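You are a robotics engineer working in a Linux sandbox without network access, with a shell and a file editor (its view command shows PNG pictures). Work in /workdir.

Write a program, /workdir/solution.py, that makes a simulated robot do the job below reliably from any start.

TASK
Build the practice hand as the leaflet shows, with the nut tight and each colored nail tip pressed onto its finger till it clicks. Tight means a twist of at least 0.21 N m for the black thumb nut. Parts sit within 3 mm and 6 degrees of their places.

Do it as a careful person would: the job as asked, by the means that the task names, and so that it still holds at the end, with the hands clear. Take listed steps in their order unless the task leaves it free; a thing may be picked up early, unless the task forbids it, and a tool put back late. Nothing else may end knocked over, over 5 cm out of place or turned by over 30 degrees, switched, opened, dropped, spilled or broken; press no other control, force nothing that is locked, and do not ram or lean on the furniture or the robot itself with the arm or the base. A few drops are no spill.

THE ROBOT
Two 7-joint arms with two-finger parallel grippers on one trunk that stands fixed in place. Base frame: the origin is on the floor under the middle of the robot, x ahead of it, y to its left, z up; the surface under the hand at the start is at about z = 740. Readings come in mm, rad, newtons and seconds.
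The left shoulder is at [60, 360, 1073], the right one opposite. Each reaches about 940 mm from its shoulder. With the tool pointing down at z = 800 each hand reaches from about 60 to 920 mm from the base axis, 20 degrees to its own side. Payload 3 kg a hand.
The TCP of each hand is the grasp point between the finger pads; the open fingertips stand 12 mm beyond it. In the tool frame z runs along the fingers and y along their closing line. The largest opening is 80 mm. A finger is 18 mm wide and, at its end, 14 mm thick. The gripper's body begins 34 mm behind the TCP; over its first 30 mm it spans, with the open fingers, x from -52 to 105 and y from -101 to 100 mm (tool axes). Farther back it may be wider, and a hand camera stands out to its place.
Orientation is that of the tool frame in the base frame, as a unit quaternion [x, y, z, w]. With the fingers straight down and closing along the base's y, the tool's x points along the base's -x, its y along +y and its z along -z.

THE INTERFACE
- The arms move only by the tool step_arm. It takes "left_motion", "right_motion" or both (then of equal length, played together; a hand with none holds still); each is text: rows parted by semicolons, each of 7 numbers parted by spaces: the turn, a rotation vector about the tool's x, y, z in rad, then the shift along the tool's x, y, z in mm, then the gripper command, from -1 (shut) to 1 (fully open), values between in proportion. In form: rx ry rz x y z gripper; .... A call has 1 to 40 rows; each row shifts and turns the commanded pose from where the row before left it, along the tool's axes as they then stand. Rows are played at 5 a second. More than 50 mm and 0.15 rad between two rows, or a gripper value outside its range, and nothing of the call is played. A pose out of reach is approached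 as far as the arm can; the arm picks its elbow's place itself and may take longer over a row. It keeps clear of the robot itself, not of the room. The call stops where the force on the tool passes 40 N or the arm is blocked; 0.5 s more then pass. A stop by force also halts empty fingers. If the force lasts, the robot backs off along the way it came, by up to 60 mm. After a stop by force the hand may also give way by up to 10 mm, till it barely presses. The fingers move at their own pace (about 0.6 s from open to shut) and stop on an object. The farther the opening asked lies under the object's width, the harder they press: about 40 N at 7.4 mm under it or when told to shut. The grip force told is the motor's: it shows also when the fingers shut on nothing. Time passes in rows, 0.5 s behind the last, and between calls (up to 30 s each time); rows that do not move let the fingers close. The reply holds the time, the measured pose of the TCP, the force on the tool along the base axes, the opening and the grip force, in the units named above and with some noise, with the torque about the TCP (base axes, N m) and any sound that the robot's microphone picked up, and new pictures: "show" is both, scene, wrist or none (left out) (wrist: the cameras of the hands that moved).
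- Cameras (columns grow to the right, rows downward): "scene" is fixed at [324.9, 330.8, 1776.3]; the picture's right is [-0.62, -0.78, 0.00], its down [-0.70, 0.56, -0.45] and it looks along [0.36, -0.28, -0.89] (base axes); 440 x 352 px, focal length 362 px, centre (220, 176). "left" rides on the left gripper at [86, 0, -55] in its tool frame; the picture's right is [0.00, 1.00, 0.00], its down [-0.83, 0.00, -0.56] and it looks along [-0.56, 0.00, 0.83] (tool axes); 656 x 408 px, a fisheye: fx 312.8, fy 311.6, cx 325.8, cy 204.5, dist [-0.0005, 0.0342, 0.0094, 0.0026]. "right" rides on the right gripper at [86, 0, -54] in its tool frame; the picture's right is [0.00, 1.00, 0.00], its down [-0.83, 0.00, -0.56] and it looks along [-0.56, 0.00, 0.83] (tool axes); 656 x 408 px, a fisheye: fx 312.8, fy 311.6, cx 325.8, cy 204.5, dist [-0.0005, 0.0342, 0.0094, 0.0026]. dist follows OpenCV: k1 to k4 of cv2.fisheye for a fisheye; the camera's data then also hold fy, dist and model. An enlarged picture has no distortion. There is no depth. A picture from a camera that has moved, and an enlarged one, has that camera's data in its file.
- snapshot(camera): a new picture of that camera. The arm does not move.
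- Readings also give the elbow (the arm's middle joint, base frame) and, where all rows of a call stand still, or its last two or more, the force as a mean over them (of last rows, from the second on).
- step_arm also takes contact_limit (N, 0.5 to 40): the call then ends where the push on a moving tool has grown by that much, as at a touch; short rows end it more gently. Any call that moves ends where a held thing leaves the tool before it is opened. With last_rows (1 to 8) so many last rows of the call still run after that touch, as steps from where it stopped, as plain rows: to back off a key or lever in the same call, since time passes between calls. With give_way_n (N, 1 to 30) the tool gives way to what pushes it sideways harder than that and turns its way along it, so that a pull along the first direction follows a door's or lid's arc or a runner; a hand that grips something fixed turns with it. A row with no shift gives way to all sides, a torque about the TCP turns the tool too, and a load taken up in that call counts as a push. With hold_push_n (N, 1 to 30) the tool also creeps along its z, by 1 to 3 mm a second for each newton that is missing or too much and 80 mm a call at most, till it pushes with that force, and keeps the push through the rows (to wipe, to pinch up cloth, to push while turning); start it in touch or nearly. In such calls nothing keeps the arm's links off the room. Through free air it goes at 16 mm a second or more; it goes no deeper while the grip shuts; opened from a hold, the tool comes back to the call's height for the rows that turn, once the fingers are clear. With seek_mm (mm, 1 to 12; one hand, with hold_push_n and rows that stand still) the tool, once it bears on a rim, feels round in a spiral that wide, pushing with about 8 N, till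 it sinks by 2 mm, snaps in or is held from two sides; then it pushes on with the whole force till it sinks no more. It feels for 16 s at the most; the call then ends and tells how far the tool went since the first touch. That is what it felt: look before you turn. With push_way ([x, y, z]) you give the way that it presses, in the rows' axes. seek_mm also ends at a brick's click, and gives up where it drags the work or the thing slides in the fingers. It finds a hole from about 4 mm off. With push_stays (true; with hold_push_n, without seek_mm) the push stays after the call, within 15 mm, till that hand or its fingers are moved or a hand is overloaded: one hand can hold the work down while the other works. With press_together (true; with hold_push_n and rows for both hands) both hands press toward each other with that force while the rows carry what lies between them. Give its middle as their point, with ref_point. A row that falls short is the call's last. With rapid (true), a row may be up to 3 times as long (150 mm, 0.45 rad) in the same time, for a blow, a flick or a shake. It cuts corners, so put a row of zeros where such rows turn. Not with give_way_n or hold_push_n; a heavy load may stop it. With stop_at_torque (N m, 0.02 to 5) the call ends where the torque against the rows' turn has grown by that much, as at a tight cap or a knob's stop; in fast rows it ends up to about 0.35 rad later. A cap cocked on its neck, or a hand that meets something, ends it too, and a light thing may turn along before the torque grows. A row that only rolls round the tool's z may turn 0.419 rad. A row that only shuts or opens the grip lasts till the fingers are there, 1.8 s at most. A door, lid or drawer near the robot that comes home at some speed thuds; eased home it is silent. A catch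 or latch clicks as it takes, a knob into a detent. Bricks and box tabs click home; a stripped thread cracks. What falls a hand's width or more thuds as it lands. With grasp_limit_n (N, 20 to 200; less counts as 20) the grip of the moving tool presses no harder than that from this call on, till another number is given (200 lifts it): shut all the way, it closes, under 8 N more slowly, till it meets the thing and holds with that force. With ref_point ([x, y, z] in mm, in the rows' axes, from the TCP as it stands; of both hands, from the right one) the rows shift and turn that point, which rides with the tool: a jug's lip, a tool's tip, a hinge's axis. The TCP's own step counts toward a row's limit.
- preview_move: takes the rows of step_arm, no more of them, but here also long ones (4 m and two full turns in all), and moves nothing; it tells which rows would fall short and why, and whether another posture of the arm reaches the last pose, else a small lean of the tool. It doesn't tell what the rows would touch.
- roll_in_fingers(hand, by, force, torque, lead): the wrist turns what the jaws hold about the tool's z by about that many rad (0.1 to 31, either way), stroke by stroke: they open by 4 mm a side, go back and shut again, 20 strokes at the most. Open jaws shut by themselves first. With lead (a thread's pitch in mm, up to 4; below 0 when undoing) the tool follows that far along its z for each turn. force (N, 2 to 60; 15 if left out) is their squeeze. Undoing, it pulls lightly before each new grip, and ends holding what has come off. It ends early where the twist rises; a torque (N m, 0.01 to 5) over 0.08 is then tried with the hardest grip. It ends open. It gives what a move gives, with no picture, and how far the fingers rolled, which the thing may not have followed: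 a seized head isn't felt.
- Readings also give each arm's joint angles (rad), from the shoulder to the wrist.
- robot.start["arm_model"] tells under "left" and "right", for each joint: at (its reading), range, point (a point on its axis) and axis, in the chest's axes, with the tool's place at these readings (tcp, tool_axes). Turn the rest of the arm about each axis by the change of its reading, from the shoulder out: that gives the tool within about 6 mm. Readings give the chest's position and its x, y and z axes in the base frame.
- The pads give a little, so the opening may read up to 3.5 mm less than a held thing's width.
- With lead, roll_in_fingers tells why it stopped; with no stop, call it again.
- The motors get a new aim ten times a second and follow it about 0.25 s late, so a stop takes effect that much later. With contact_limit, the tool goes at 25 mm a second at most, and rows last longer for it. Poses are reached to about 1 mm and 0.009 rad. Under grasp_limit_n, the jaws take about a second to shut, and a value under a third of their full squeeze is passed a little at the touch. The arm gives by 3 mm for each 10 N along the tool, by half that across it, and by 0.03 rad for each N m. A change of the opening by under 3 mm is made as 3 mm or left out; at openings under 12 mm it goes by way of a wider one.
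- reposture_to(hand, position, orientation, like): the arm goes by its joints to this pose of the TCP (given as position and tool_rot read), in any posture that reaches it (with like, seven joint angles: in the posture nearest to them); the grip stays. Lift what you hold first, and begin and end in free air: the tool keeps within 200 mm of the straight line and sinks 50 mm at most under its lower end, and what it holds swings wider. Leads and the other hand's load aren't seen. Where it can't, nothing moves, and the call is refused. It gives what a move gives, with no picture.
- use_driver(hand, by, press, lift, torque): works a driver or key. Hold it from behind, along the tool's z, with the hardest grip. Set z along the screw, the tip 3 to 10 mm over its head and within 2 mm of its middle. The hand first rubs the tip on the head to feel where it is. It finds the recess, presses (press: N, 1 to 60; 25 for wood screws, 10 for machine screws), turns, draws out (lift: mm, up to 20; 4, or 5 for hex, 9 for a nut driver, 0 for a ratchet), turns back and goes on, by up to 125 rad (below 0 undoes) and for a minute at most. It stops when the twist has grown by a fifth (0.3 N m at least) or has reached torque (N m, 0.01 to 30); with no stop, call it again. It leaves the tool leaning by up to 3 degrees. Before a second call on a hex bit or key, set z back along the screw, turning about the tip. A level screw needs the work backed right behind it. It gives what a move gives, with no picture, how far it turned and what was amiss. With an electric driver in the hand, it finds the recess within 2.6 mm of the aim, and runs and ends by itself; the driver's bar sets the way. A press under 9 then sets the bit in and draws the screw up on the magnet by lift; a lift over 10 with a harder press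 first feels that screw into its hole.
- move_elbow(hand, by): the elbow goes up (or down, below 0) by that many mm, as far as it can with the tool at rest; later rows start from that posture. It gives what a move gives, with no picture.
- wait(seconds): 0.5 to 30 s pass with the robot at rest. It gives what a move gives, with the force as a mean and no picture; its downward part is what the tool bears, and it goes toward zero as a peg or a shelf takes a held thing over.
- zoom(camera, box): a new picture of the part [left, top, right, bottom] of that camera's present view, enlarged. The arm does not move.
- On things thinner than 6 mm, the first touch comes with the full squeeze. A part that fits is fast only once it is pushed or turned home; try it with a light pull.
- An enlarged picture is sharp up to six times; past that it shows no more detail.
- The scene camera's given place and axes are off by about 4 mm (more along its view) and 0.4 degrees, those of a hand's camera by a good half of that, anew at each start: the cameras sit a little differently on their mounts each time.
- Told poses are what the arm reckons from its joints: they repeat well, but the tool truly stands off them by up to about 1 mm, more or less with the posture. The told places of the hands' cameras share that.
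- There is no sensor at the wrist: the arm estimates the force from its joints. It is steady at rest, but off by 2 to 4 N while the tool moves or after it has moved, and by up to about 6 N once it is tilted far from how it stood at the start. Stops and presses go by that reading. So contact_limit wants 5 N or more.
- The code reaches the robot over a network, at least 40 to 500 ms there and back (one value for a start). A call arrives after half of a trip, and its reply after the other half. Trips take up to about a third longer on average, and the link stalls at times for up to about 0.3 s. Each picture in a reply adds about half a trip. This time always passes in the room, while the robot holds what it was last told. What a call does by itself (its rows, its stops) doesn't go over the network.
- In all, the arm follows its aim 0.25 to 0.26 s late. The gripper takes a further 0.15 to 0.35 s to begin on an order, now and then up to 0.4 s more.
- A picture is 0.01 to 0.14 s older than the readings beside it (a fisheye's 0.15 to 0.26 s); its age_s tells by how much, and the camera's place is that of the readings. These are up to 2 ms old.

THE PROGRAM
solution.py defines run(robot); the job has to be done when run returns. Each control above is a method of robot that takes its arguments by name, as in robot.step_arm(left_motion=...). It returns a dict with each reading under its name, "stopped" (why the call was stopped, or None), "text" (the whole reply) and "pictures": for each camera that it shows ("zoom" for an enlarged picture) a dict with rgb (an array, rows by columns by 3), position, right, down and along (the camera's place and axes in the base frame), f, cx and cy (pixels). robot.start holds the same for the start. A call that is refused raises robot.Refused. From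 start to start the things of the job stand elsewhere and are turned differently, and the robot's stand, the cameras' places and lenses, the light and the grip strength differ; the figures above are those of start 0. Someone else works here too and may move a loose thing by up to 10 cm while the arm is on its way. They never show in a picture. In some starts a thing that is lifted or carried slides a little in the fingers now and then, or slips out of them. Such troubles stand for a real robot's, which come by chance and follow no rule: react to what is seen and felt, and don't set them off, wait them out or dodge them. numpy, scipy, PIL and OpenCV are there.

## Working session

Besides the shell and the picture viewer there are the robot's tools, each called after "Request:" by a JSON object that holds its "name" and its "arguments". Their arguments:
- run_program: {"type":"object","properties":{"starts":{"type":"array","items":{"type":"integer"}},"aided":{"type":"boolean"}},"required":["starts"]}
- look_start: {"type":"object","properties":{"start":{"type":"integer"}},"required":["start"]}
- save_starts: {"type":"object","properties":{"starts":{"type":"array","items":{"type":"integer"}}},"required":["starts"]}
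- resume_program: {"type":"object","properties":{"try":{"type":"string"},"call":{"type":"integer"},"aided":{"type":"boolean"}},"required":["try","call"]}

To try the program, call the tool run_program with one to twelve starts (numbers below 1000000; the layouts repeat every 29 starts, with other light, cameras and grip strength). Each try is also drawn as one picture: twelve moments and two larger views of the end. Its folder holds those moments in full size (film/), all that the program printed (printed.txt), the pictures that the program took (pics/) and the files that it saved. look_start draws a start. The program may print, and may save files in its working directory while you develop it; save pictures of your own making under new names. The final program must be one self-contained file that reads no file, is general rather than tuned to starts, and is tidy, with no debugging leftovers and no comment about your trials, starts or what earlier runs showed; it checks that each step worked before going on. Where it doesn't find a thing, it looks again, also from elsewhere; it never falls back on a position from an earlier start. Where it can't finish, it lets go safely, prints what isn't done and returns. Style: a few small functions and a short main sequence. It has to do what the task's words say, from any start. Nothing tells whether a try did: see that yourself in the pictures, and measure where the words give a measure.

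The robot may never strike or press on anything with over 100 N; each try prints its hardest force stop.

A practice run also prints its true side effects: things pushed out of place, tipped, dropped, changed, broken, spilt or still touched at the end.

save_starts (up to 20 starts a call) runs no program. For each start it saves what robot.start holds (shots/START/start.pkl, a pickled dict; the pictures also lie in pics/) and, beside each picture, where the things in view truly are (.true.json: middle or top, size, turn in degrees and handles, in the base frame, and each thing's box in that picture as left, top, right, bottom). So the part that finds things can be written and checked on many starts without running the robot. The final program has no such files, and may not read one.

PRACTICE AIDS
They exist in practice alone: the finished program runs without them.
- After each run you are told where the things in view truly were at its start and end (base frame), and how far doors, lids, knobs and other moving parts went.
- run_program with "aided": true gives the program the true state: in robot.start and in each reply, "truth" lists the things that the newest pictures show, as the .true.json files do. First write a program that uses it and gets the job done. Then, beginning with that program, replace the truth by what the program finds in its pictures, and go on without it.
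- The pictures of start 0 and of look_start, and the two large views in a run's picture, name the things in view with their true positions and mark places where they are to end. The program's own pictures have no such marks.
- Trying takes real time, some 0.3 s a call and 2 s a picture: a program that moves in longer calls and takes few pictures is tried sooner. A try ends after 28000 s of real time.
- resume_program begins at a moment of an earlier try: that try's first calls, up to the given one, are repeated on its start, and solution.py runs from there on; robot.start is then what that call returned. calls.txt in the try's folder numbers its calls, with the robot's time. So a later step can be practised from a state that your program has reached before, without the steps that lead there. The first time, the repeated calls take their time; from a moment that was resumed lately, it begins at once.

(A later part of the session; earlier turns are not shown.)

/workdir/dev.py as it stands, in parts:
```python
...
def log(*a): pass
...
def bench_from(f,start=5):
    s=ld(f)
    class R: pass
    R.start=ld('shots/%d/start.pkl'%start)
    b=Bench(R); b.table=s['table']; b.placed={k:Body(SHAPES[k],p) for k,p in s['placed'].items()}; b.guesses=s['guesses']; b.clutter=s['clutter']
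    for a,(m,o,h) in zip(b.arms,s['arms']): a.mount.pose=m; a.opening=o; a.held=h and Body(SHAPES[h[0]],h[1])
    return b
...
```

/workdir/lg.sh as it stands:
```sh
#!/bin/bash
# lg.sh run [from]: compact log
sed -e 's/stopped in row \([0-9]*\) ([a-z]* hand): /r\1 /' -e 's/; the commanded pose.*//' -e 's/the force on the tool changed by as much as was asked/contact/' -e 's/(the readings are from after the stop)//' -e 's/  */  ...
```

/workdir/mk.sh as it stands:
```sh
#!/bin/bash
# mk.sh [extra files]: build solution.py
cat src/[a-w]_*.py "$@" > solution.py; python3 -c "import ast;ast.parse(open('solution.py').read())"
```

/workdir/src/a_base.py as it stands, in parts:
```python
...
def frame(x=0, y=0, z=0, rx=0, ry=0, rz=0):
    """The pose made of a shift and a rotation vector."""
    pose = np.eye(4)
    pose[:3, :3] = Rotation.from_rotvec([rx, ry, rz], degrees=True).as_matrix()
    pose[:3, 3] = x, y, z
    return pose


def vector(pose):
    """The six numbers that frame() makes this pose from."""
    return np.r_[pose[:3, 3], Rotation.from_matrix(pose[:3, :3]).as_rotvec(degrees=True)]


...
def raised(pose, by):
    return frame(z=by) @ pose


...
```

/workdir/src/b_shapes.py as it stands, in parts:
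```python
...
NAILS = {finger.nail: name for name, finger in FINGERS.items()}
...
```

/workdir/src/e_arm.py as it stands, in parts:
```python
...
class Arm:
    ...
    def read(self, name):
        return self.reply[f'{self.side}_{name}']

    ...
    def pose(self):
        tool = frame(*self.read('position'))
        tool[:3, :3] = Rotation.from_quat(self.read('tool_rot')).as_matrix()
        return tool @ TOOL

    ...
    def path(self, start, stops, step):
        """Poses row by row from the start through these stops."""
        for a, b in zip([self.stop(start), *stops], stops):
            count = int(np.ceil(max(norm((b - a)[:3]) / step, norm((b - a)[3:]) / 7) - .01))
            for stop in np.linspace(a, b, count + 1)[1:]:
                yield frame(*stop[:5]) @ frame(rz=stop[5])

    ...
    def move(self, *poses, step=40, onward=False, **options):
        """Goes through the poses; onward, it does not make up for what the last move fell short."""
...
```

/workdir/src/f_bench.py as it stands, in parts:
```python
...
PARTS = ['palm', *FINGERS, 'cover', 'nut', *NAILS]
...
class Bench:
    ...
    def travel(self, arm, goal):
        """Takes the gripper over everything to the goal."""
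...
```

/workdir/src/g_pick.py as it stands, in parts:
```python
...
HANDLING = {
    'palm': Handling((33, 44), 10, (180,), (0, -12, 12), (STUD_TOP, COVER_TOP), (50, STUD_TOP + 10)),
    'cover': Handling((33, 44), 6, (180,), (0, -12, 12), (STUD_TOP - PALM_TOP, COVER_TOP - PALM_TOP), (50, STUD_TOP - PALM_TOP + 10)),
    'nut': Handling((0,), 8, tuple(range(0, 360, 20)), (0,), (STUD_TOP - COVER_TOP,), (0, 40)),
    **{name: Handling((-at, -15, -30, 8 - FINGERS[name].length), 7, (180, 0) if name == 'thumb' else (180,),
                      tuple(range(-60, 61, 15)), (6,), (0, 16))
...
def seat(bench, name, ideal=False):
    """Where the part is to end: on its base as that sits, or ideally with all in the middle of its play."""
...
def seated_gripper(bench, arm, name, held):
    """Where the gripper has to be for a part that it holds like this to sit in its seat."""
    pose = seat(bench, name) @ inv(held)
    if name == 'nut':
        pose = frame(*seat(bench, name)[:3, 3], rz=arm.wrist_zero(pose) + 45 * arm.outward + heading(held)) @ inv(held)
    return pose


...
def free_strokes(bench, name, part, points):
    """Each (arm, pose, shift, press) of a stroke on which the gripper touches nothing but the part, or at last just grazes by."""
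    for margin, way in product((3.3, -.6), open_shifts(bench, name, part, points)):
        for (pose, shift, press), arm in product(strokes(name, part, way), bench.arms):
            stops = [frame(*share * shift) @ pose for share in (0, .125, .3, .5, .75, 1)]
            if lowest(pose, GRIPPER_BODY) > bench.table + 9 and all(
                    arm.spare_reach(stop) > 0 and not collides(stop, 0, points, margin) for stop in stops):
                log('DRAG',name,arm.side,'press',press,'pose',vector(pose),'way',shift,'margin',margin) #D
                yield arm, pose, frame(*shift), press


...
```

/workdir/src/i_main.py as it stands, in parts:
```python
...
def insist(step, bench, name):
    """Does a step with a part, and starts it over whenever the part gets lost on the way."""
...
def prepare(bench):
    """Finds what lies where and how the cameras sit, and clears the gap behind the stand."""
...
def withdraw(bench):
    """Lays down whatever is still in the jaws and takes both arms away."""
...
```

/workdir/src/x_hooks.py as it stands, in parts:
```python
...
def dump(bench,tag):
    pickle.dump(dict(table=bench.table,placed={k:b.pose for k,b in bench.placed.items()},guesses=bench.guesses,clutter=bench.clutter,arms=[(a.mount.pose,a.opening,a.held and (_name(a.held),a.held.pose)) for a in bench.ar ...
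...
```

```bash
cd /workdir && cat > src/y_exp4.py <<'EOF'
# dev only: lets nail tips fall into the gaps between the fingers, to practise the recovery
_line_up=line_up; _RNG=[None]; _HAD={}
def line_up(bench,arm,name):
    if _RNG[0] is None: _RNG[0]=np.random.default_rng(int(abs(arm.robot.start['left_position'][0]+arm.robot.start['right_position'][1])*10)+int(arm.robot.start['pictures']['scene']['rgb'].sum()%1000))
    r=_RNG[0]
    if name in ('orange','purple','pink') and name not in _HAD:
        _HAD[name]=1
        if name!='orange' or r.random()<.6:
            hover=raised(seated_gripper(bench,arm,name,arm.held.pose),HANDLING[name].hover[1])
            bench.travel(arm,hover)
            side=1 if name=='orange' else r.choice([-1,1])
            goal=seat(bench,name)@frame(r.uniform(4,14),side*r.uniform(12,17),18,rz=-side*r.uniform(0,14))@inv(arm.held.pose)
            arm.move(goal,step=10)
            log('INJECT',name,side,vector(inv(seat(bench,name))@arm.pose@arm.held.pose),vector(arm.pose@arm.held.pose))
            arm.opening=arm.read('width')+r.uniform(3,8)
            arm.move(*(raised(goal,k) for k in (0,0,0,0,0,4,8)),step=4)
    return _line_up(bench,arm,name)
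def run(robot):
    bench=Bench(Spy(robot))
    try:
        prepare(bench)
        for name in PARTS:
            try: insist(build_in,bench,name); dump(bench,name)
            except Failed:
                log('EXC',tb()); print('FAILED',name,tb())
                if name not in NAILS: break
                withdraw(bench)
    except Exception: log('CRASH',tb()); raise
    finally: withdraw(bench)
EOF
python3 - <<'EOF'
import re
p='/workdir/src/g_pick.py'
s=open(p).read()
a='''    """Each (arm, pose, shift, press) of a stroke on which the gripper touches nothing but the part, or at last just grazes by."""'''
b='''    """Each (arm, pose, shift, press) of a stroke that touches nothing but the part, those with room to spare first."""'''
assert a in s
open(p,'w').write(s.replace(a,b))
EOF
sed -n 1,60p src/e_arm.py; python3 - <<'EOF'
import sys; sys.path.insert(0,'/workdir')
import os; os.chdir('/workdir')
from dev import *
b=bench_from('runs/042_start110/state_purple.pkl')
for n in ('red','pink','purple','orange'):
    print(n, vector(inv(seat(b,'pink'))@seat(b,n)))
EOF
```

```text
# ---------------------------------------------------------------- one arm

TIP = 12.3   # how far the jaws' tips stand beyond the TCP
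GRIPPER_BODY = [box((-33, 33), (-101, 101), (34, 100)), box((-105, 52), (-26, 26), (34, 100)),
                box((-70, 70), (-70, 70), (100, 330))]


def jaw_boxes(opening):
    half = opening / 2
    return [piece * (1, side, 1) for side in (1, -1) for piece in (box((-9, 9), (half, half + 14.5), (-TIP, 8)),
                                                                   box((-11, 11), (half + 8, half + 38), (8, 34)))]


def collides(pose, opening, points, margin):
    """Whether any of the points lies within the margin of the gripper; the jaws get a third of it."""
    local = apply(inv(pose), points)
    local = local[local[:, 2] > -TIP - margin]
    return any(np.all((local > piece.min(0) - gap) & (local < piece.max(0) + gap), axis=1).any()
               for pieces, gap in ((jaw_boxes(opening), margin / 3), (GRIPPER_BODY, margin)) for piece in pieces)


def lowest(pose, pieces):
    return apply(pose, np.vstack(pieces))[:, 2].min()


class Arm:
    def __init__(self, robot, side):
        self.robot, self.side, self.reply = robot, side, robot.start
        self.outward = 1 if side == 'left' else -1
        self.shoulder = np.add(robot.start['chest position'], robot.start['arm_model'][side]['point'][0])
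        self.mount = Body(Shape(), CAMERA)
        self.opening = 80
        self.held = None   # the part in the jaws, with its pose in the gripper's frame
        self.aim = None    # where the last move was to end, if it ran through
        self.heard = ''

    def read(self, name):
        return self.reply[f'{self.side}_{name}']

    @property
    def pose(self):
        tool = frame(*self.read('position'))
        tool[:3, :3] = Rotation.from_quat(self.read('tool_rot')).as_matrix()
        return tool @ TOOL

    def wrist_zero(self, pose):
        """The heading at this place in which the last joint is in the middle of its range."""
        x, y, _ = pose[:3, 3] - self.shoulder
        return np.degrees(np.arctan2(y, x)) - 45 * self.outward

    def spare_reach(self, pose):
        """How much farther the arm could stretch; negative also where the wrist cannot turn so."""
        if abs(wrap(heading(pose) - self.wrist_zero(pose))) > 155 or pose[1, 3] * self.outward < -260:
            return -np.inf
        x, y, z = apply(inv(pose), self.shoulder)
        return 711 - np.hypot(np.hypot(x, y) - 88, z - 207)

    def stop(self, pose):
red [  5.27  35.68   0.4   -0.04   0.39 -14.  ]
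pink [ 0.  0.  0.  0. -0. -0.]
purple [ 12.39 -40.23   0.12   0.43   0.69  17.25]
orange [ 34.15 -71.    -0.19   0.13   0.05  33.98]
```

```bash
cd /workdir && ./mk.sh src/x_hooks.py src/y_exp4.py
```

```text
(no output)
```

Request:
{"name": "run_program", "arguments": {"starts": [122,123,124,125,126,127,128,129], "aided": true}}

```text
start 122: the program ran to its end; ended at 1719 s after 718 calls; force stops 1, the hardest at 40 N; side effects: none; picture: runs/043_start122/film.png
truly, at the start (base frame, mm): practice hand palm middle [847.0, 301.0, 749.0], turned -90.0 degrees; practice hand cover middle [620.0, 372.0, 746.0], turned -56.0 degrees; practice thumb middle [798.0, 111.0, 749.0], turned 46.0 degrees; practice index finger middle [473.0, -44.0, 749.0], turned -62.0 degrees; practice middle finger middle [554.0, -340.0, 749.0], turned 143.0 degrees; practice ring finger middle [588.0, -206.0, 749.0], turned -124.0 degrees; practice little finger middle [786.0, -133.0, 749.0], turned 76.0 degrees; black thumb nut middle [749.0, 438.0, 748.0], turned 171.0 degrees; teal nail tip middle [736.0, 234.0, 762.0], turned -97.0 degrees; red nail tip middle [753.0, 368.0, 762.0], turned -97.0 degrees; pink nail tip middle [741.0, 278.0, 762.0], turned -97.0 degrees; purple nail tip middle [730.0, 189.0, 762.0], turned -97.0 degrees; orange nail tip middle [747.0, 323.0, 762.0], turned -97.0 degrees; nail tip holder middle [743.0, 278.0, 751.0], turned -97.0 degrees
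truly, at the end (base frame, mm): practice hand palm middle [695.0, 10.0, 771.0], turned -89.0 degrees; practice hand cover middle [695.0, 10.0, 786.0], turned -89.0 degrees; practice thumb middle [673.0, 66.0, 775.0], turned -148.0 degrees; practice index finger middle [623.0, 54.0, 775.0], turned -115.0 degrees; practice middle finger middle [616.0, 23.0, 775.0], turned -97.0 degrees; practice ring finger middle [620.0, -6.0, 775.0], turned -80.0 degrees; practice little finger middle [630.0, -33.0, 775.0], turned -64.0 degrees; black thumb nut middle [691.0, 10.0, 801.0], turned 120.0 degrees; teal nail tip middle [657.0, 99.0, 782.0], turned -148.0 degrees; red nail tip middle [583.0, 70.0, 782.0], turned -115.0 degrees; pink nail tip middle [570.0, 29.0, 782.0], turned -98.0 degrees; purple nail tip middle [576.0, -13.0, 782.0], turned -81.0 degrees; orange nail tip middle [595.0, -46.0, 782.0], turned -65.0 degrees
middle: it slipped out of the jaws; looking for it again
middle: it has been moved; looking for it again
orange: it slipped out of the jaws; looking for it again
purple: it slipped out of the jaws; looking for it again
pink: it slipped out of the jaws; looking for it again

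start 123: the program ran to its end; ended at 1821 s after 770 calls; force stops 1, the hardest at 40 N; side effects: none; picture: runs/043_start123/film.png
truly, at the start (base frame, mm): practice hand palm middle [672.0, 87.0, 749.0], turned -90.0 degrees; practice hand cover middle [763.0, 449.0, 746.0], turned -69.0 degrees; practice thumb middle [817.0, -254.0, 749.0], turned -173.0 degrees; practice index finger middle [486.0, -426.0, 749.0], turned -150.0 degrees; practice middle finger middle [604.0, -272.0, 749.0], turned -11.0 degrees; practice ring finger middle [710.0, -454.0, 749.0], turned 169.0 degrees; practice little finger middle [747.0, -352.0, 749.0], turned -56.0 degrees; black thumb nut middle [447.0, 303.0, 748.0], turned 151.0 degrees; teal nail tip middle [806.0, 108.0, 762.0], turned -74.0 degrees; red nail tip middle [768.0, 238.0, 762.0], turned -74.0 degrees; pink nail tip middle [793.0, 151.0, 762.0], turned -74.0 degrees; purple nail tip middle [818.0, 65.0, 762.0], turned -74.0 degrees; orange nail tip middle [780.0, 194.0, 762.0], turned -74.0 degrees; nail tip holder middle [795.0, 152.0, 751.0], turned -74.0 degrees
truly, at the end (base frame, mm): practice hand palm middle [694.0, -91.0, 771.0], turned -90.0 degrees; practice hand cover middle [695.0, -91.0, 786.0], turned -90.0 degrees; practice thumb middle [673.0, -33.0, 775.0], turned -149.0 degrees; practice index finger middle [623.0, -47.0, 775.0], turned -112.0 degrees; practice middle finger middle [615.0, -76.0, 775.0], turned -96.0 degrees; practice ring finger middle [618.0, -106.0, 775.0], turned -81.0 degrees; practice little finger middle [629.0, -134.0, 775.0], turned -64.0 degrees; black thumb nut middle [691.0, -90.0, 801.0], turned 157.0 degrees; teal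 nail tip middle [657.0, -1.0, 782.0], turned -149.0 degrees; red nail tip middle [582.0, -33.0, 782.0], turned -112.0 degrees; pink nail tip middle [569.0, -72.0, 782.0], turned -96.0 degrees; purple nail tip middle [575.0, -112.0, 782.0], turned -82.0 degrees; orange nail tip middle [594.0, -147.0, 782.0], turned -64.0 degrees
palm: it slipped out of the jaws; looking for it again
index: it has been moved; looking for it again
cover: it slipped out of the jaws; looking for it again
nut: it slipped out of the jaws; looking for it again
red: it slipped out of the jaws; looking for it again
red: it slipped out of the jaws; looking for it again
orange: it slipped out of the jaws; looking for it again
orange: something is in the way of the jaws; looking for it again
orange: something is in the way of the jaws; looking for it again
purple: it slipped out of the jaws; looking for it again
purple: it slipped out of the jaws; looking for it again
pink: it slipped out of the jaws; looking for it again

start 124: the program ran to its end; ended at 1528 s after 642 calls; force stops 0; side effects: none; picture: runs/043_start124/film.png
truly, at the start (base frame, mm): practice hand palm middle [501.0, 100.0, 749.0], turned -15.0 degrees; practice hand cover middle [642.0, 333.0, 746.0], turned 34.0 degrees; practice thumb middle [604.0, -487.0, 749.0], turned -157.0 degrees; practice index finger middle [794.0, -281.0, 749.0], turned 126.0 degrees; practice middle finger middle [706.0, -224.0, 749.0], turned 1.0 degrees; practice ring finger middle [512.0, -308.0, 749.0], turned -137.0 degrees; practice little finger middle [661.0, -360.0, 749.0], turned 6.0 degrees; black thumb nut middle [746.0, 375.0, 748.0], turned 61.0 degrees; teal nail tip middle [794.0, 154.0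, 762.0], turned -84.0 degrees; red nail tip middle [780.0, 288.0, 762.0], turned -84.0 degrees; pink nail tip middle [789.0, 198.0, 762.0], turned -84.0 degrees; purple nail tip middle [799.0, 109.0, 762.0], turned -84.0 degrees; orange nail tip middle [784.0, 243.0, 762.0], turned -84.0 degrees
truly, at the end (base frame, mm): practice hand palm middle [695.0, -40.0, 771.0], turned -90.0 degrees; practice hand cover middle [695.0, -40.0, 786.0], turned -90.0 degrees; practice thumb middle [673.0, 17.0, 775.0], turned -147.0 degrees; practice index finger middle [623.0, 3.0, 775.0], turned -112.0 degrees; practice middle finger middle [617.0, -27.0, 775.0], turned -96.0 degrees; practice ring finger middle [620.0, -56.0, 775.0], turned -80.0 degrees; practice little finger middle [630.0, -83.0, 775.0], turned -63.0 degrees; black thumb nut middle [691.0, -40.0, 801.0], turned 7.0 degrees; teal nail tip middle [657.0, 49.0, 782.0], turned -147.0 degrees; red nail tip middle [582.0, 18.0, 782.0], turned -113.0 degrees; pink nail tip middle [570.0, -22.0, 782.0], turned -97.0 degrees; purple nail tip middle [576.0, -63.0, 782.0], turned -80.0 degrees; orange nail tip middle [595.0, -97.0, 782.0], turned -64.0 degrees
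purple: it slipped out of the jaws; looking for it again
pink: it slipped out of the jaws; looking for it again

start 125: the program ran to its end; ended at 1965 s after 855 calls; force stops 0; side effects: none; picture: runs/043_start125/film.png
truly, at the start (base frame, mm): practice hand palm middle [500.0, 156.0, 749.0], turned 34.0 degrees; practice hand cover middle [464.0, 300.0, 746.0], turned -21.0 degrees; practice thumb middle [467.0, -228.0, 749.0], turned 14.0 degrees; practice index finger middle [640.0, -466.0, 749.0], turned -96.0 degrees; practice middle finger middle [750.0, -168.0, 749.0], turned 14.0 degrees; practice ring finger middle [722.0, -285.0, 749.0], turned 42.0 degrees; practice little finger middle [510.0, -394.0, 749.0], turned -111.0 degrees; black thumb nut middle [626.0, 89.0, 748.0], turned 68.0 degrees; teal nail tip middle [750.0, 152.0, 762.0], turned -99.0 degrees; red nail tip middle [771.0, 286.0, 762.0], turned -99.0 degrees; pink nail tip middle [757.0, 197.0, 762.0], turned -99.0 degrees; purple nail tip middle [744.0, 108.0, 762.0], turned -99.0 degrees; orange nail tip middle [764.0, 241.0, 762.0], turned -99.0 degrees; nail tip holder middle [759.0, 196.0, 751.0], turned -99.0 degrees; leaflet middle [905.0, -161.0, 873.0], turned -90.0 degrees
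truly, at the end (base frame, mm): practice hand palm middle [645.0, -90.0, 771.0], turned -91.0 degrees; practice hand cover middle [644.0, -91.0, 786.0], turned -90.0 degrees; practice thumb middle [623.0, -33.0, 775.0], turned -148.0 degrees; practice index finger middle [573.0, -47.0, 775.0], turned -112.0 degrees; practice middle finger middle [566.0, -76.0, 775.0], turned -96.0 degrees; practice ring finger middle [569.0, -106.0, 775.0], turned -80.0 degrees; practice little finger middle [579.0, -133.0, 775.0], turned -62.0 degrees; black thumb nut middle [641.0, -90.0, 801.0], turned 13.0 degrees; teal nail tip middle [607.0, -1.0, 782.0], turned -148.0 degrees; red nail tip middle [532.0, -32.0, 782.0], turned -113.0 degrees; pink nail tip middle [519.0, -72.0, 782.0], turned -96.0 degrees; purple nail tip middle [525.0, -112.0, 782.0], turned -81.0 degrees; orange nail tip middle [545.0, -148.0, 782.0], turned -63.0 degrees
index: it slipped out of the jaws; looking for it again
thumb: it slipped out of the jaws; looking for it again
orange: it slipped out of the jaws; looking for it again
purple: it slipped out of the jaws; looking for it again
purple: it slipped out of the jaws; looking for it again
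purple: it slipped out of the jaws; looking for it again
purple: it has slid in the jaws; looking for it again
pink: it slipped out of the jaws; looking for it again

start 126: the program ran to its end; ended at 1358 s after 560 calls; force stops 0; side effects: none; picture: runs/043_start126/film.png
truly, at the start (base frame, mm): practice hand palm middle [498.0, 152.0, 749.0], turned -96.0 degrees; practice hand cover middle [632.0, 358.0, 746.0], turned 167.0 degrees; practice thumb middle [661.0, -223.0, 749.0], turned 146.0 degrees; practice index finger middle [446.0, -338.0, 749.0], turned -103.0 degrees; practice middle finger middle [587.0, -279.0, 749.0], turned -21.0 degrees; practice ring finger middle [535.0, -172.0, 749.0], turned -107.0 degrees; practice little finger middle [773.0, -237.0, 749.0], turned -98.0 degrees; black thumb nut middle [679.0, 141.0, 748.0], turned 73.0 degrees; teal nail tip middle [802.0, 104.0, 762.0], turned -90.0 degrees; red nail tip middle [801.0, 239.0, 762.0], turned -90.0 degrees; pink nail tip middle [801.0, 149.0, 762.0], turned -90.0 degrees; purple nail tip middle [802.0, 59.0, 762.0], turned -90.0 degrees; orange nail tip middle [801.0, 194.0, 762.0], turned -90.0 degrees; nail tip holder middle [803.0, 149.0, 751.0], turned -90.0 degrees
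truly, at the end (base frame, mm): practice hand palm middle [645.0, -40.0, 771.0], turned -90.0 degrees; practice hand cover middle [645.0, -40.0, 786.0], turned -91.0 degrees; practice thumb middle [623.0, 17.0, 775.0], turned -148.0 degrees; practice index finger middle [573.0, 3.0, 775.0], turned -112.0 degrees; practice middle finger middle [566.0, -26.0, 775.0], turned -96.0 degrees; practice ring finger middle [569.0, -55.0, 775.0], turned -80.0 degrees; practice little finger middle [580.0, -83.0, 775.0], turned -62.0 degrees; black thumb nut middle [641.0, -40.0, 801.0], turned 17.0 degrees; teal nail tip middle [606.0, 49.0, 782.0], turned -148.0 degrees; red nail tip middle [532.0, 18.0, 782.0], turned -113.0 degrees; pink nail tip middle [503.0, -3.0, 754.0], turned -74.0 degrees; purple nail tip middle [526.0, -62.0, 782.0], turned -80.0 degrees; orange nail tip middle [546.0, -98.0, 782.0], turned -63.0 degrees
orange: it slipped out of the jaws; looking for it again
purple: it slipped out of the jaws; looking for it again
purple: the jaws did not get it; looking for it again
pink: it slipped out of the jaws; looking for it again
FAILED pink Failed('there is no way to get at it') @ run:1650 > insist:1516 > build_in:1484 > pick:1338 > draw_out:1274

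start 127: the program ran to its end; ended at 1675 s after 710 calls; force stops 0; side effects: none; picture: runs/043_start127/film.png
truly, at the start (base frame, mm): practice hand palm middle [524.0, 139.0, 749.0], turned 7.0 degrees; practice hand cover middle [655.0, 446.0, 746.0], turned -43.0 degrees; practice thumb middle [610.0, -247.0, 749.0], turned 142.0 degrees; practice index finger middle [517.0, -524.0, 749.0], turned -111.0 degrees; practice middle finger middle [470.0, -302.0, 749.0], turned -135.0 degrees; practice ring finger middle [530.0, -396.0, 749.0], turned 125.0 degrees; practice little finger middle [732.0, -197.0, 749.0], turned -82.0 degrees; black thumb nut middle [630.0, 201.0, 748.0], turned -152.0 degrees; teal nail tip middle [735.0, 156.0, 762.0], turned -95.0 degrees; red nail tip middle [746.0, 291.0, 762.0], turned -95.0 degrees; pink nail tip middle [739.0, 201.0, 762.0], turned -95.0 degrees; purple nail tip middle [732.0, 111.0, 762.0], turned -95.0 degrees; orange nail tip middle [743.0, 246.0, 762.0], turned -95.0 degrees; nail tip holder middle [741.0, 201.0, 751.0], turned -95.0 degrees; leaflet middle [911.0, -122.0, 873.0], turned -94.0 degrees
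truly, at the end (base frame, mm): practice hand palm middle [645.0, -90.0, 771.0], turned -90.0 degrees; practice hand cover middle [645.0, -91.0, 786.0], turned -90.0 degrees; practice thumb middle [623.0, -33.0, 775.0], turned -147.0 degrees; practice index finger middle [573.0, -47.0, 775.0], turned -112.0 degrees; practice middle finger middle [566.0, -76.0, 775.0], turned -95.0 degrees; practice ring finger middle [569.0, -105.0, 775.0], turned -79.0 degrees; practice little finger middle [580.0, -133.0, 775.0], turned -63.0 degrees; black thumb nut middle [641.0, -90.0, 801.0], turned 158.0 degrees; teal nail tip middle [606.0, -1.0, 782.0], turned -147.0 degrees; red nail tip middle [532.0, -33.0, 782.0], turned -112.0 degrees; pink nail tip middle [520.0, -71.0, 782.0], turned -96.0 degrees; purple nail tip middle [526.0, -113.0, 782.0], turned -81.0 degrees; orange nail tip middle [545.0, -147.0, 782.0], turned -64.0 degrees
palm: it slipped out of the jaws; looking for it again
palm: it slipped out of the jaws; looking for it again
cover: it slipped out of the jaws; looking for it again
orange: it slipped out of the jaws; looking for it again
purple: it slipped out of the jaws; looking for it again
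pink: it slipped out of the jaws; looking for it again

start 128: the program ran to its end; ended at 1407 s after 530 calls; force stops 0; side effects: none; picture: runs/043_start128/film.png
truly, at the start (base frame, mm): practice hand palm middle [705.0, 173.0, 749.0], turned 65.0 degrees; practice hand cover middle [633.0, 309.0, 746.0], turned 16.0 degrees; practice thumb middle [716.0, -270.0, 749.0], turned 135.0 degrees; practice index finger middle [798.0, -269.0, 749.0], turned 156.0 degrees; practice middle finger middle [758.0, -397.0, 749.0], turned 82.0 degrees; practice ring finger middle [819.0, -155.0, 749.0], turned 142.0 degrees; practice little finger middle [650.0, -402.0, 749.0], turned 76.0 degrees; black thumb nut middle [736.0, 408.0, 748.0], turned -90.0 degrees; teal nail tip middle [825.0, 200.0, 762.0], turned -91.0 degrees; red nail tip middle [826.0, 335.0, 762.0], turned -91.0 degrees; pink nail tip middle [825.0, 245.0, 762.0], turned -91.0 degrees; purple nail tip middle [824.0, 155.0, 762.0], turned -91.0 degrees; orange nail tip middle [826.0, 290.0, 762.0], turned -91.0 degrees; leaflet middle [1014.0, -77.0, 873.0], turned -93.0 degrees
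truly, at the end (base frame, mm): practice hand palm middle [745.0, -40.0, 771.0], turned -89.0 degrees; practice hand cover middle [745.0, -40.0, 786.0], turned -90.0 degrees; practice thumb middle [723.0, 16.0, 775.0], turned -149.0 degrees; practice index finger middle [673.0, 4.0, 775.0], turned -115.0 degrees; practice middle finger middle [665.0, -28.0, 775.0], turned -95.0 degrees; practice ring finger middle [669.0, -56.0, 775.0], turned -81.0 degrees; practice little finger middle [680.0, -83.0, 775.0], turned -63.0 degrees; black thumb nut middle [741.0, -40.0, 801.0], turned -134.0 degrees; teal nail tip middle [707.0, 49.0, 782.0], turned -148.0 degrees; red nail tip middle [633.0, 20.0, 782.0], turned -115.0 degrees; pink nail tip middle [659.0, -9.0, 771.0], turned -111.0 degrees; purple nail tip middle [626.0, -63.0, 782.0], turned -81.0 degrees; orange nail tip middle [645.0, -97.0, 782.0], turned -64.0 degrees
purple: it slipped out of the jaws; looking for it again
pink: it slipped out of the jaws; looking for it again
FAILED pink Failed('there is no way to get at it') @ run:1650 > insist:1516 > build_in:1484 > pick:1338 > draw_out:1274

start 129: the program ran to its end; ended at 1455 s after 575 calls; force stops 0; side effects: none; picture: runs/043_start129/film.png
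truly, at the start (base frame, mm): practice hand palm middle [585.0, 270.0, 749.0], turned -177.0 degrees; practice hand cover middle [714.0, 516.0, 746.0], turned -12.0 degrees; practice thumb middle [623.0, -233.0, 749.0], turned -6.0 degrees; practice index finger middle [725.0, -136.0, 749.0], turned -157.0 degrees; practice middle finger middle [742.0, -237.0, 749.0], turned -89.0 degrees; practice ring finger middle [640.0, -127.0, 749.0], turned -156.0 degrees; practice little finger middle [722.0, -331.0, 749.0], turned 164.0 degrees; black thumb nut middle [495.0, 319.0, 748.0], turned -57.0 degrees; teal nail tip middle [839.0, 272.0, 762.0], turned -104.0 degrees; red nail tip middle [873.0, 402.0, 762.0], turned -104.0 degrees; pink nail tip middle [850.0, 315.0, 762.0], turned -104.0 degrees; purple nail tip middle [828.0, 228.0, 762.0], turned -104.0 degrees; orange nail tip middle [862.0, 359.0, 762.0], turned -104.0 degrees; leaflet middle [922.0, -41.0, 873.0], turned -93.0 degrees
truly, at the end (base frame, mm): practice hand palm middle [695.0, 59.0, 771.0], turned -90.0 degrees; practice hand cover middle [695.0, 59.0, 786.0], turned -90.0 degrees; practice thumb middle [673.0, 117.0, 775.0], turned -149.0 degrees; practice index finger middle [623.0, 103.0, 775.0], turned -113.0 degrees; practice middle finger middle [616.0, 73.0, 775.0], turned -97.0 degrees; practice ring finger middle [618.0, 46.0, 775.0], turned -83.0 degrees; practice little finger middle [629.0, 16.0, 775.0], turned -64.0 degrees; black thumb nut middle [691.0, 60.0, 801.0], turned -114.0 degrees; teal nail tip middle [658.0, 149.0, 782.0], turned -149.0 degrees; red nail tip middle [582.0, 118.0, 782.0], turned -113.0 degrees; pink nail tip middle [569.0, 79.0, 782.0],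 turned -95.0 degrees; purple nail tip middle [554.0, 11.0, 754.0], turned -91.0 degrees; orange nail tip middle [594.0, 3.0, 782.0], turned -66.0 degrees
orange: it slipped out of the jaws; looking for it again
purple: it slipped out of the jaws; looking for it again
FAILED purple Failed('it is nowhere to be seen') @ run:1650 > insist:1516 > build_in:1484 > pick:1325 > find:973
pink: it slipped out of the jaws; looking for it again
```

```bash
cd /workdir; for s in 122 123 124 125 126 127 128 129; do echo == $s; ./lg.sh 043_start$s | grep -n -E "INJECT|FAILED|DRAG|EXC|TRANSFER|HAND|force on" | cut -c1-200; done
```

```text
== 122
30:[19] TRANSFER thumb left roll 0 grip [-30. 0. 14. 0. 0. 180.] there [ 0. 0. -0. -0. 0. 0.] open 33
47:[37] TRANSFER palm left roll 0 grip [31.9 0. 16.91 0. -9. 0. ] there [-0. -0. 0. 0. 0. 0.] open 62
441:[336] INJECT orange 1 [ 13.32 11.68 18.18 0.31 0.09 -12.48] [608.11 -28.33 797.59 0.23 -0.69 14.82]
454:[345] DRAG orange left press 2 pose [593.11 -28.05 788.15 28.19 28.19 -86.76] way [-34.64 -20. 0. ] margin 3.3
472:[358] DRAG orange left press 2 pose [585.3 -29.8 790.81 -4.71 8.16 59.87] way [-34.64 -20. 0. ] margin 3.3
487:[371] DRAG orange right press 2 pose [587.88 -27.44 788.21 -24.68 18.94 102.81] way [-34.64 -20. 0. ] margin 3.3
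502:[382] HAND orange left
583:[454] INJECT purple 1 [ 8.3 15.35 17.69 -0.1 0.1 -10.69] [587.28 5.1 796.61 -0.23 0.11 -1.03]
595:[462] DRAG purple right press 2 pose [589.47 8.41 792.07 -21.17 21.17 88.18] way [-40. 0. 0.] margin 3.3
612:[476] DRAG purple right press 2 pose [589.26 7.4 788.37 28.19 -28.19 86.76] way [-40. 0. 0.] margin -0.6
627:[489] TRANSFER purple left roll 180 grip [ -2.27 0. -4.81 -0. 174. 0. ] there [ 0.21 -0. 1.99 0. -0. -0. ] open 30
646:[507] HAND purple left
731:[579] INJECT pink 1 [ 6.22 13.06 18.36 0.13 0.37 -3.52] [582.88 40.19 797.76 -0.11 -0.34 -9.4 ]
747:[587] DRAG pink left press 2 pose [586.3 42.93 792.69 -7.07 -7.07 -89.8 ] way [-40. 0. 0.] margin 3.3
763:[598] DRAG pink left press 2 pose [579.03 47.66 796.42 0. 0. 60. ] way [-38.64 -10.35 0. ] margin 3.3
766:[601] left {} t 1480.7 [572.9, 46.0, 790.8] F [0.4, -0.4, -0.3] w 0.0 STOP r5 the force on the tool passed its limit at 40 N 
778:[609] DRAG pink left press 2 pose [580.86 44.95 791.82 0. 0. -90. ] way [-40. 0. 0.] margin 3.3
793:[620] DRAG pink left press 2 pose [571.12 47.76 788.29 -14.13 -14.13 -89.19] way [-38.64 10.35 0. ] margin 3.3
808:[631] DRAG pink left press 2 pose [537.42 47.62 760.21 0. 0. 0. ] way [-40. 0. 0.] margin 3.3
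823:[642] TRANSFER pink left roll 180 grip [ -4.46 0. -4.7 -179.01 -0. 18.82] there [ 0.67 -0.38 2.92 3.12 -0. 14.67] open 33
844:[661] HAND pink left
== 123
41:[27] TRANSFER palm left roll 0 grip [44. 0. 17. 0. 0. 0.] there [ 0. -0. 0. -0. 0. 0.] open 62
170:[122] TRANSFER little right roll 0 grip [-24. 0. 14. 0. 0. 0.] there [-0. -0. 0. -0. 0. -0.] open 30
258:[196] right {} t 399.4 [574.1, -74.1, 777.6] F [0.3, -0.1, 0.4] w 24.4 STOP r1 the force on the tool passed its limit at 40 N 
390:[301] HAND red left
410:[317] HAND red left
515:[411] INJECT orange 1 [ 6.62 13.59 18.02 -0.32 0.14 -11.97] [ 599.65 -129.04 797.52 -0.46 -0.57 15.4 ]
530:[421] DRAG orange right press 2 pose [ 595.85 -126.91 788.76 24.68 -18.94 102.81] way [-34.64 -20. 0. ] margin -0.6
546:[432] DRAG orange left press 2 pose [ 599.27 -122.74 793.32 14.13 14.13 -89.19] way [-34.64 -20. 0. ] margin 3.3
561:[445] TRANSFER orange left roll 180 grip [ -3. 0. -4.85 -180. -0. -0. ] there [ -0. 0. 2. -0. 0. -45.] open 41
576:[458] TRANSFER orange left roll 180 grip [ -3. 0. -4.85 -180. -0. -0. ] there [ -0. 0. 2. 0. -0. -45.] open 41
591:[471] DRAG orange left press 2 pose [ 564.22 -142.21 786.05 0. 0. 0. ] way [-34.64 -20. 0. ] margin 3.3
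606:[484] DRAG orange left press 2 pose [ 540.8 -155.12 760.08 0. 0. 0. ] way [-40. 0. 0.] margin 3.3
621:[497] HAND orange left
703:[569] INJECT purple 1 [ 10.88 14.92 18.85 -0.22 -0.09 -12.99] [588.33 -94.77 797.9 0.15 -0.07 -3.32]
719:[578] DRAG purple left press 2 pose [582.83 -91.66 791.92 -11.78 -15.35 -74.34] way [-40. 0. 0.] margin 3.3
733:[591] DRAG purple left press 2 pose [581.64 -93.15 791.11 -5.89 -7.68 -74.84] way [-38.64 -10.35 0. ] margin 3.3
748:[604] DRAG purple left press 2 pose [580.52 -89.36 789.02 -21.17 -21.17 -88.18] way [-38.64 -10.35 0. ] margin 3.3
763:[617] DRAG purple left press 2 pose [ 540.33 -106.71 760.08 0. 0. 0. ] way [-40. 0. 0.] margin 3.3
778:[630] TRANSFER purple left roll 180 grip [ -1.54 0. -4.7 -0. 168. 0. ] there [ 0.81 0.73 2.89 -6.24 -0. -29.34] open 37
801:[649] HAND purple left
881:[720] INJECT pink -1 [ 12.86 -13.18 17.79 -0.08 -0.24 2.89] [585.33 -86.32 796.7 -0.11 -0.92 -3.09]
894:[729] DRAG pink right press 2 pose [586.59 -90.89 788.04 17.65 -23. 73.52] way [-40. 0. 0.] margin -0.6
== 124
36:[23] TRANSFER palm left roll 0 grip [44. 0. 17. 0. 0. 0.] there [ 0. -0. 0. 0. -0. 0.] open 62
385:[316] INJECT purple -1 [ 14.14 -15.57 18.46 0.13 0.45 14.01] [598.29 -75.25 797.44 0.12 0.23 23.65]
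398:[325] DRAG purple right press 2 pose [572.62 -79.4 785.19 0. 0. 75. ] way [-38.64 -10.35 0. ] margin 3.3
413:[336] DRAG purple left press 2 pose [533.36 -89.29 760.52 0. 0. 0. ] way [-40. 0. 0.] margin 3.3
428:[349] TRANSFER purple right roll 180 grip [ -1.9 0. -4.76 -0. 171. 0. ] there [ 0.31 -0. 1.98 0. -0. 0. ] open 30
449:[368] HAND purple left
522:[437] INJECT pink -1 [ 12.17 -13.73 18.3 0.3 0.17 7.05] [586.17 -37.93 797.7 0.11 -0.46 0.8 ]
537:[447] DRAG pink right press 2 pose [586.59 -42.35 788.35 23.51 -30.64 72.37] way [-40. 0. 0.] margin -0.6
711:[549] DRAG pink left press 2 pose [555.66 -40.85 786.5 0. 0. 0. ] way [-38.64 -10.35 0. ] margin 3.3
726:[562] TRANSFER pink left roll 180 grip [ -3.73 0. -4.81 -179.75 -0. 9.42] there [ 0.21 0. 1.99 -0. -0. 0. ] open 30
747:[583] HAND pink left
== 125
32:[20] TRANSFER middle right roll 0 grip [-13.9 0.53 13.89 14.07 9.37 178.73] there [ 0.31 0.21 1.96 -0. -0. 0. ] open 31
249:[174] TRANSFER ring right roll 0 grip [-15. 0. 14. 0. 0. 0.] there [ 0. 0. 0. -0. -0. -0.] open 31
466:[354] INJECT orange 1 [ 11.97 15.39 19.03 0.23 -0.07 -11.35] [ 554.27 -125.81 798.24 0.23 -0.92 17.25]
479:[363] DRAG orange left press 2 pose [ 537.38 -131.94 787.72 -9.42 -16.32 -59.49] way [-34.64 -20. 0. ] margin 3.3
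494:[376] HAND orange left
574:[446] INJECT purple -1 [ 9.58 -15.37 17.89 -0.19 0.05 2.97] [ 544.28 -124.43 796.97 -0.23 -0. 12.97]
587:[455] DRAG purple right press 2 pose [ 521.55 -127.05 785.02 0. 0. 75. ] way [-34.64 -20. 0. ] margin 3.3
602:[466] DRAG purple left press 2 pose [ 520.82 -130.02 786.25 0. 0. 60. ] way [-38.64 -10.35 0. ] margin 3.3
617:[479] DRAG purple left press 2 pose [ 478.91 -164.86 759.73 0. 0. 0. ] way [-38.64 -10.35 0. ] margin 3.3
632:[492] TRANSFER purple right roll 180 grip [ -1.9 0. -4.76 -0. 171. 0. ] there [ 0.47 -0. 2.96 0. 0. -0. ] open 30
653:[511] TRANSFER purple right roll 180 grip [ -2.27 0. -4.81 -0. 174. 0. ] there [ 0.21 -0. 1.99 0. -0. -0. ] open 30
672:[529] TRANSFER purple right roll 180 grip [ -2.27 0. -4.81 -0. 174. 0. ] there [ 0.21 -0. 1.99 -0. 0. -0. ] open 30
691:[547] TRANSFER purple right roll 180 grip [ -2.27 0. -4.81 -0. 174. 0. ] there [ 0.21 -0. 1.99 0. 0. 0. ] open 30
710:[565] TRANSFER purple right roll 180 grip [ -2.27 0. -4.81 -0. 174. 0. ] there [ 0.21 -0. 1.99 -0. -0. -0. ] open 30
729:[583] TRANSFER purple right roll 180 grip [ -2.27 0. -4.81 -0. 174. 0. ] there [ 0.21 -0. 1.99 0. 0. -0. ] open 30
748:[601] TRANSFER purple right roll 180 grip [ -2.27 0. -4.81 -0. 174. 0. ] there [ 0.21 -0. 1.99 0. 0. -0. ] open 30
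769:[620] TRANSFER purple right roll 180 grip [ -2.27 0. -4.81 -0. 174. 0. ] there [ 0.21 -0. 1.99 0. 0. 0. ] open 30
788:[638] TRANSFER purple right roll 180 grip [ -2.63 0. -4.84 -0. 177. 0. ] there [ 0.1 -0. 2. 0. 0. 0. ] open 30
807:[653] HAND purple right
858:[700] HAND purple left
883:[723] HAND purple left
969:[797] HAND pink left
== 126
36:[19] TRANSFER palm left roll 0 grip [44. 0. 17. 0. 0. 0.] there [ 0. 0. 0. -0. 0. 0.] open 62
200:[150] TRANSFER middle right roll 0 grip [-70. 0. 14. 0. 0. 0.] there [ 0. 0. 0. 0. -0. 0.] open 29
373:[300] INJECT orange 1 [13.08 12.8 18.02 -0.14 0.21 -7.06] [556.61 -77.39 797.32 0.12 -0.81 21.43]
386:[309] DRAG orange left press 2 pose [543.09 -80. 787.55 23.51 30.64 -72.37] way [-38.64 -10.35 0. ] margin 3.3
445:[361] INJECT purple -1 [ 4.72 -13.75 17.96 -0.36 -0.09 3.95] [537.75 -74.41 796.8 -0.26 -0.01 13.79]
459:[371] DRAG purple left press 2 pose [542.43 -76.7 791.55 23.51 30.64 -72.37] way [-34.64 -20. 0. ] margin 3.3
474:[384] DRAG purple left press 2 pose [530.18 -84.96 787.05 9.42 -5.44 119.71] way [-38.64 -10.35 0. ] margin 3.3
489:[397] TRANSFER purple left roll 180 grip [ -2.27 0. -4.81 -0. 174. 0. ] there [ 0.42 0.52 1.97 -4.7 -0. -44.75] open 41
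508:[415] TRANSFER purple left roll 180 grip [ -2.27 0. -4.81 -0. 174. 0. ] there [ 0.23 0.19 1.99 -1.57 -0. -14.92] open 33
529:[436] HAND purple left
610:[509] INJECT pink 1 [10.42 14.23 18.56 -0.13 -0.06 -4.33] [536.33 -9.01 798.03 -0. -0.46 -9.98]
623:[518] DRAG pink right press 2 pose [521.7 -3.16 787.8 -23.51 30.64 72.37] way [-38.64 10.35 0. ] margin 3.3
685:[559] EXC Failed('there is no way to get at it') @ run:1650 > insist:1516 > build_in:1484 > pick:1338 > draw_out:1274
== 127
30:[20] TRANSFER little right roll 0 grip [-24. 0. 14. 0. 0. 0.] there [ 0. 0. 0. 0. 0. -0.] open 30
59:[54] TRANSFER palm left roll 0 grip [33. 0.89 16.95 -6. 0. 0. ] there [-0.27 -0.5 2.95 -0. 0. -0. ] open 64
403:[334] INJECT orange 1 [ 3.85 15.84 18.25 0.09 -0.07 -6.52] [ 548.32 -127.49 797.73 0.23 -0.69 20.62]
428:[344] DRAG orange right press 2 pose [ 549.35 -124.98 791.89 -24.68 18.94 102.81] way [-34.64 -20. 0. ] margin 3.3
444:[355] DRAG orange left press 0 pose [ 571.41 -109.27 798.52 -0. -0. -150. ] way [-48.5 -28. 0. ] margin 3.3
478:[382] DRAG orange left press 2 pose [ 551.3 -120.08 793.45 21.17 21.17 -88.18] way [-34.64 -20. 0. ] margin 3.3
493:[395] DRAG orange right press 2 pose [ 534.14 -128.4 788. -24.68 18.94 102.81] way [-34.64 -20. 0. ] margin 3.3
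508:[406] DRAG orange right press 2 pose [ 533.68 -130.01 788. -24.68 18.94 102.81] way [-34.64 -20. 0. ] margin 3.3
523:[417] DRAG orange left press 2 pose [ 537.4 -131.58 788. -10.6 -25.59 -44.15] way [-34.64 -20. 0. ] margin 3.3
582:[468] INJECT purple 1 [ 6.21 15.37 18.93 -0.09 -0.06 -6.99] [535.49 -96.27 797.98 -0.23 0.11 4.01]
597:[478] DRAG purple left press 2 pose [484.52 -97.69 759.18 0. 0. 0. ] way [-40. 0. 0.] margin 3.3
612:[491] TRANSFER purple left roll 180 grip [ -4.1 0. -4.76 -179.45 -0. 14.12] there [ 0.63 -0.77 1.93 7.04 -0. 44.45] open 41
635:[513] HAND purple left
718:[584] INJECT pink 1 [ 12.6 13.53 18.13 -0.04 -0.04 -10.13] [538.51 -58.96 796.78 -0. -0.57 -15.06]
731:[593] DRAG pink left press 2 pose [520.37 -49.01 787.55 -9.42 16.32 59.49] way [-38.64 10.35 0. ] margin 3.3
746:[606] DRAG pink left press 2 pose [523.53 -49.65 787.82 -14.13 24.47 58.84] way [-38.64 10.35 0. ] margin 3.3
761:[619] DRAG pink left press 2 pose [479.06 -32.81 759.18 0. 0. 0. ] way [-40. 0. 0.] margin 3.3
776:[632] TRANSFER pink left roll 180 grip [ -4.46 0. -4.7 -179.01 -0. 18.82] there [ 0.88 -0.38 3.9 3.12 0. 14.67] open 33
797:[653] HAND pink left
== 128
36:[25] TRANSFER ring right roll 0 grip [-15. 0. 14. 0. 0. 180.] there [ 0. -0. 0. -0. -0. 0.] open 31
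53:[48] TRANSFER palm left roll 0 grip [33. 0. 17. 0. 0. 0.] there [ 0. 0. 0. 0. 0. -0.] open 62
420:[343] INJECT purple 1 [ 4.26 14.85 18.12 0.43 -0.04 -3.75] [633.35 -46.53 797.29 0.19 0.24 5.74]
433:[352] DRAG purple left press 2 pose [611.31 -45.34 786.54 0. 0. 0. ] way [-40. 0. 0.] margin 3.3
451:[365] DRAG purple left press 2 pose [597.75 -53.55 779.35 0. 0. 0. ] way [-40. 0. 0.] margin 3.3
466:[378] DRAG purple left press 2 pose [585.96 -49.99 760.14 0. 0. 0. ] way [-40. 0. 0.] margin 3.3
481:[391] TRANSFER purple left roll 0 grip [-3.73 0. 12.46 0. -6. 0. ] there [ 0.53 0.52 2.96 -4.7 -0. -44.75] open 41
547:[451] INJECT pink 1 [ 9.03 13.11 17.63 0.02 -0.02 -3.24] [635.94 -10.44 796.87 -0. -0.57 -9.4 ]
631:[502] DRAG pink left press 2 pose [657.09 -11.94 795.09 -17.65 23. 73.52] way [-38.64 10.35 0. ] margin 3.3
649:[515] DRAG pink left press 2 pose [639.15 -4.85 791.77 -17.65 23. 73.52] way [-38.64 10.35 0. ] margin 3.3
680:[529] EXC Failed('there is no way to get at it') @ run:1650 > insist:1516 > build_in:1484 > pick:1338 > draw_out:1274
== 129
361:[274] INJECT orange 1 [ 5.31 11.41 18.09 -0. 0.42 -12.61] [599.67 17.41 797.6 -0.46 0.1 15.39]
377:[282] DRAG orange left press 2 pose [595.85 22. 792.95 14.13 24.47 -58.84] way [-34.64 -20. 0. ] margin 3.3
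391:[293] DRAG orange left press 2 pose [591.11 21.5 792. -11.78 -15.35 -74.34] way [-34.64 -20. 0. ] margin 3.3
406:[304] DRAG orange left press 2 pose [568.39 1.3 786.25 0. 0. 0. ] way [-34.64 -20. 0. ] margin 3.3
421:[316] TRANSFER orange left roll 180 grip [ -2.63 0. -4.84 -0. 177. 0. ] there [ 0.1 0.18 1. -1.57 -0. -29.96] open 37
444:[338] HAND orange left
527:[412] INJECT purple -1 [ 8.98 -13.04 17.74 0.16 0.2 12.78] [592.6 26.19 796.62 0.46 0.46 23.32]
540:[420] DRAG purple right press 2 pose [571.39 19.15 784.59 0. 0. 90. ] way [-34.64 -20. 0. ] margin 3.3
725:[530] EXC Failed('it is nowhere to be seen') @ run:1650 > insist:1516 > build_in:1484 > pick:1325 > find:973
735:[544] INJECT pink 1 [ 5.63 14.38 17.88 -0.05 -0.07 -11.28] [581.7 92.2 797.09 0.35 -0.59 -17.84]
```

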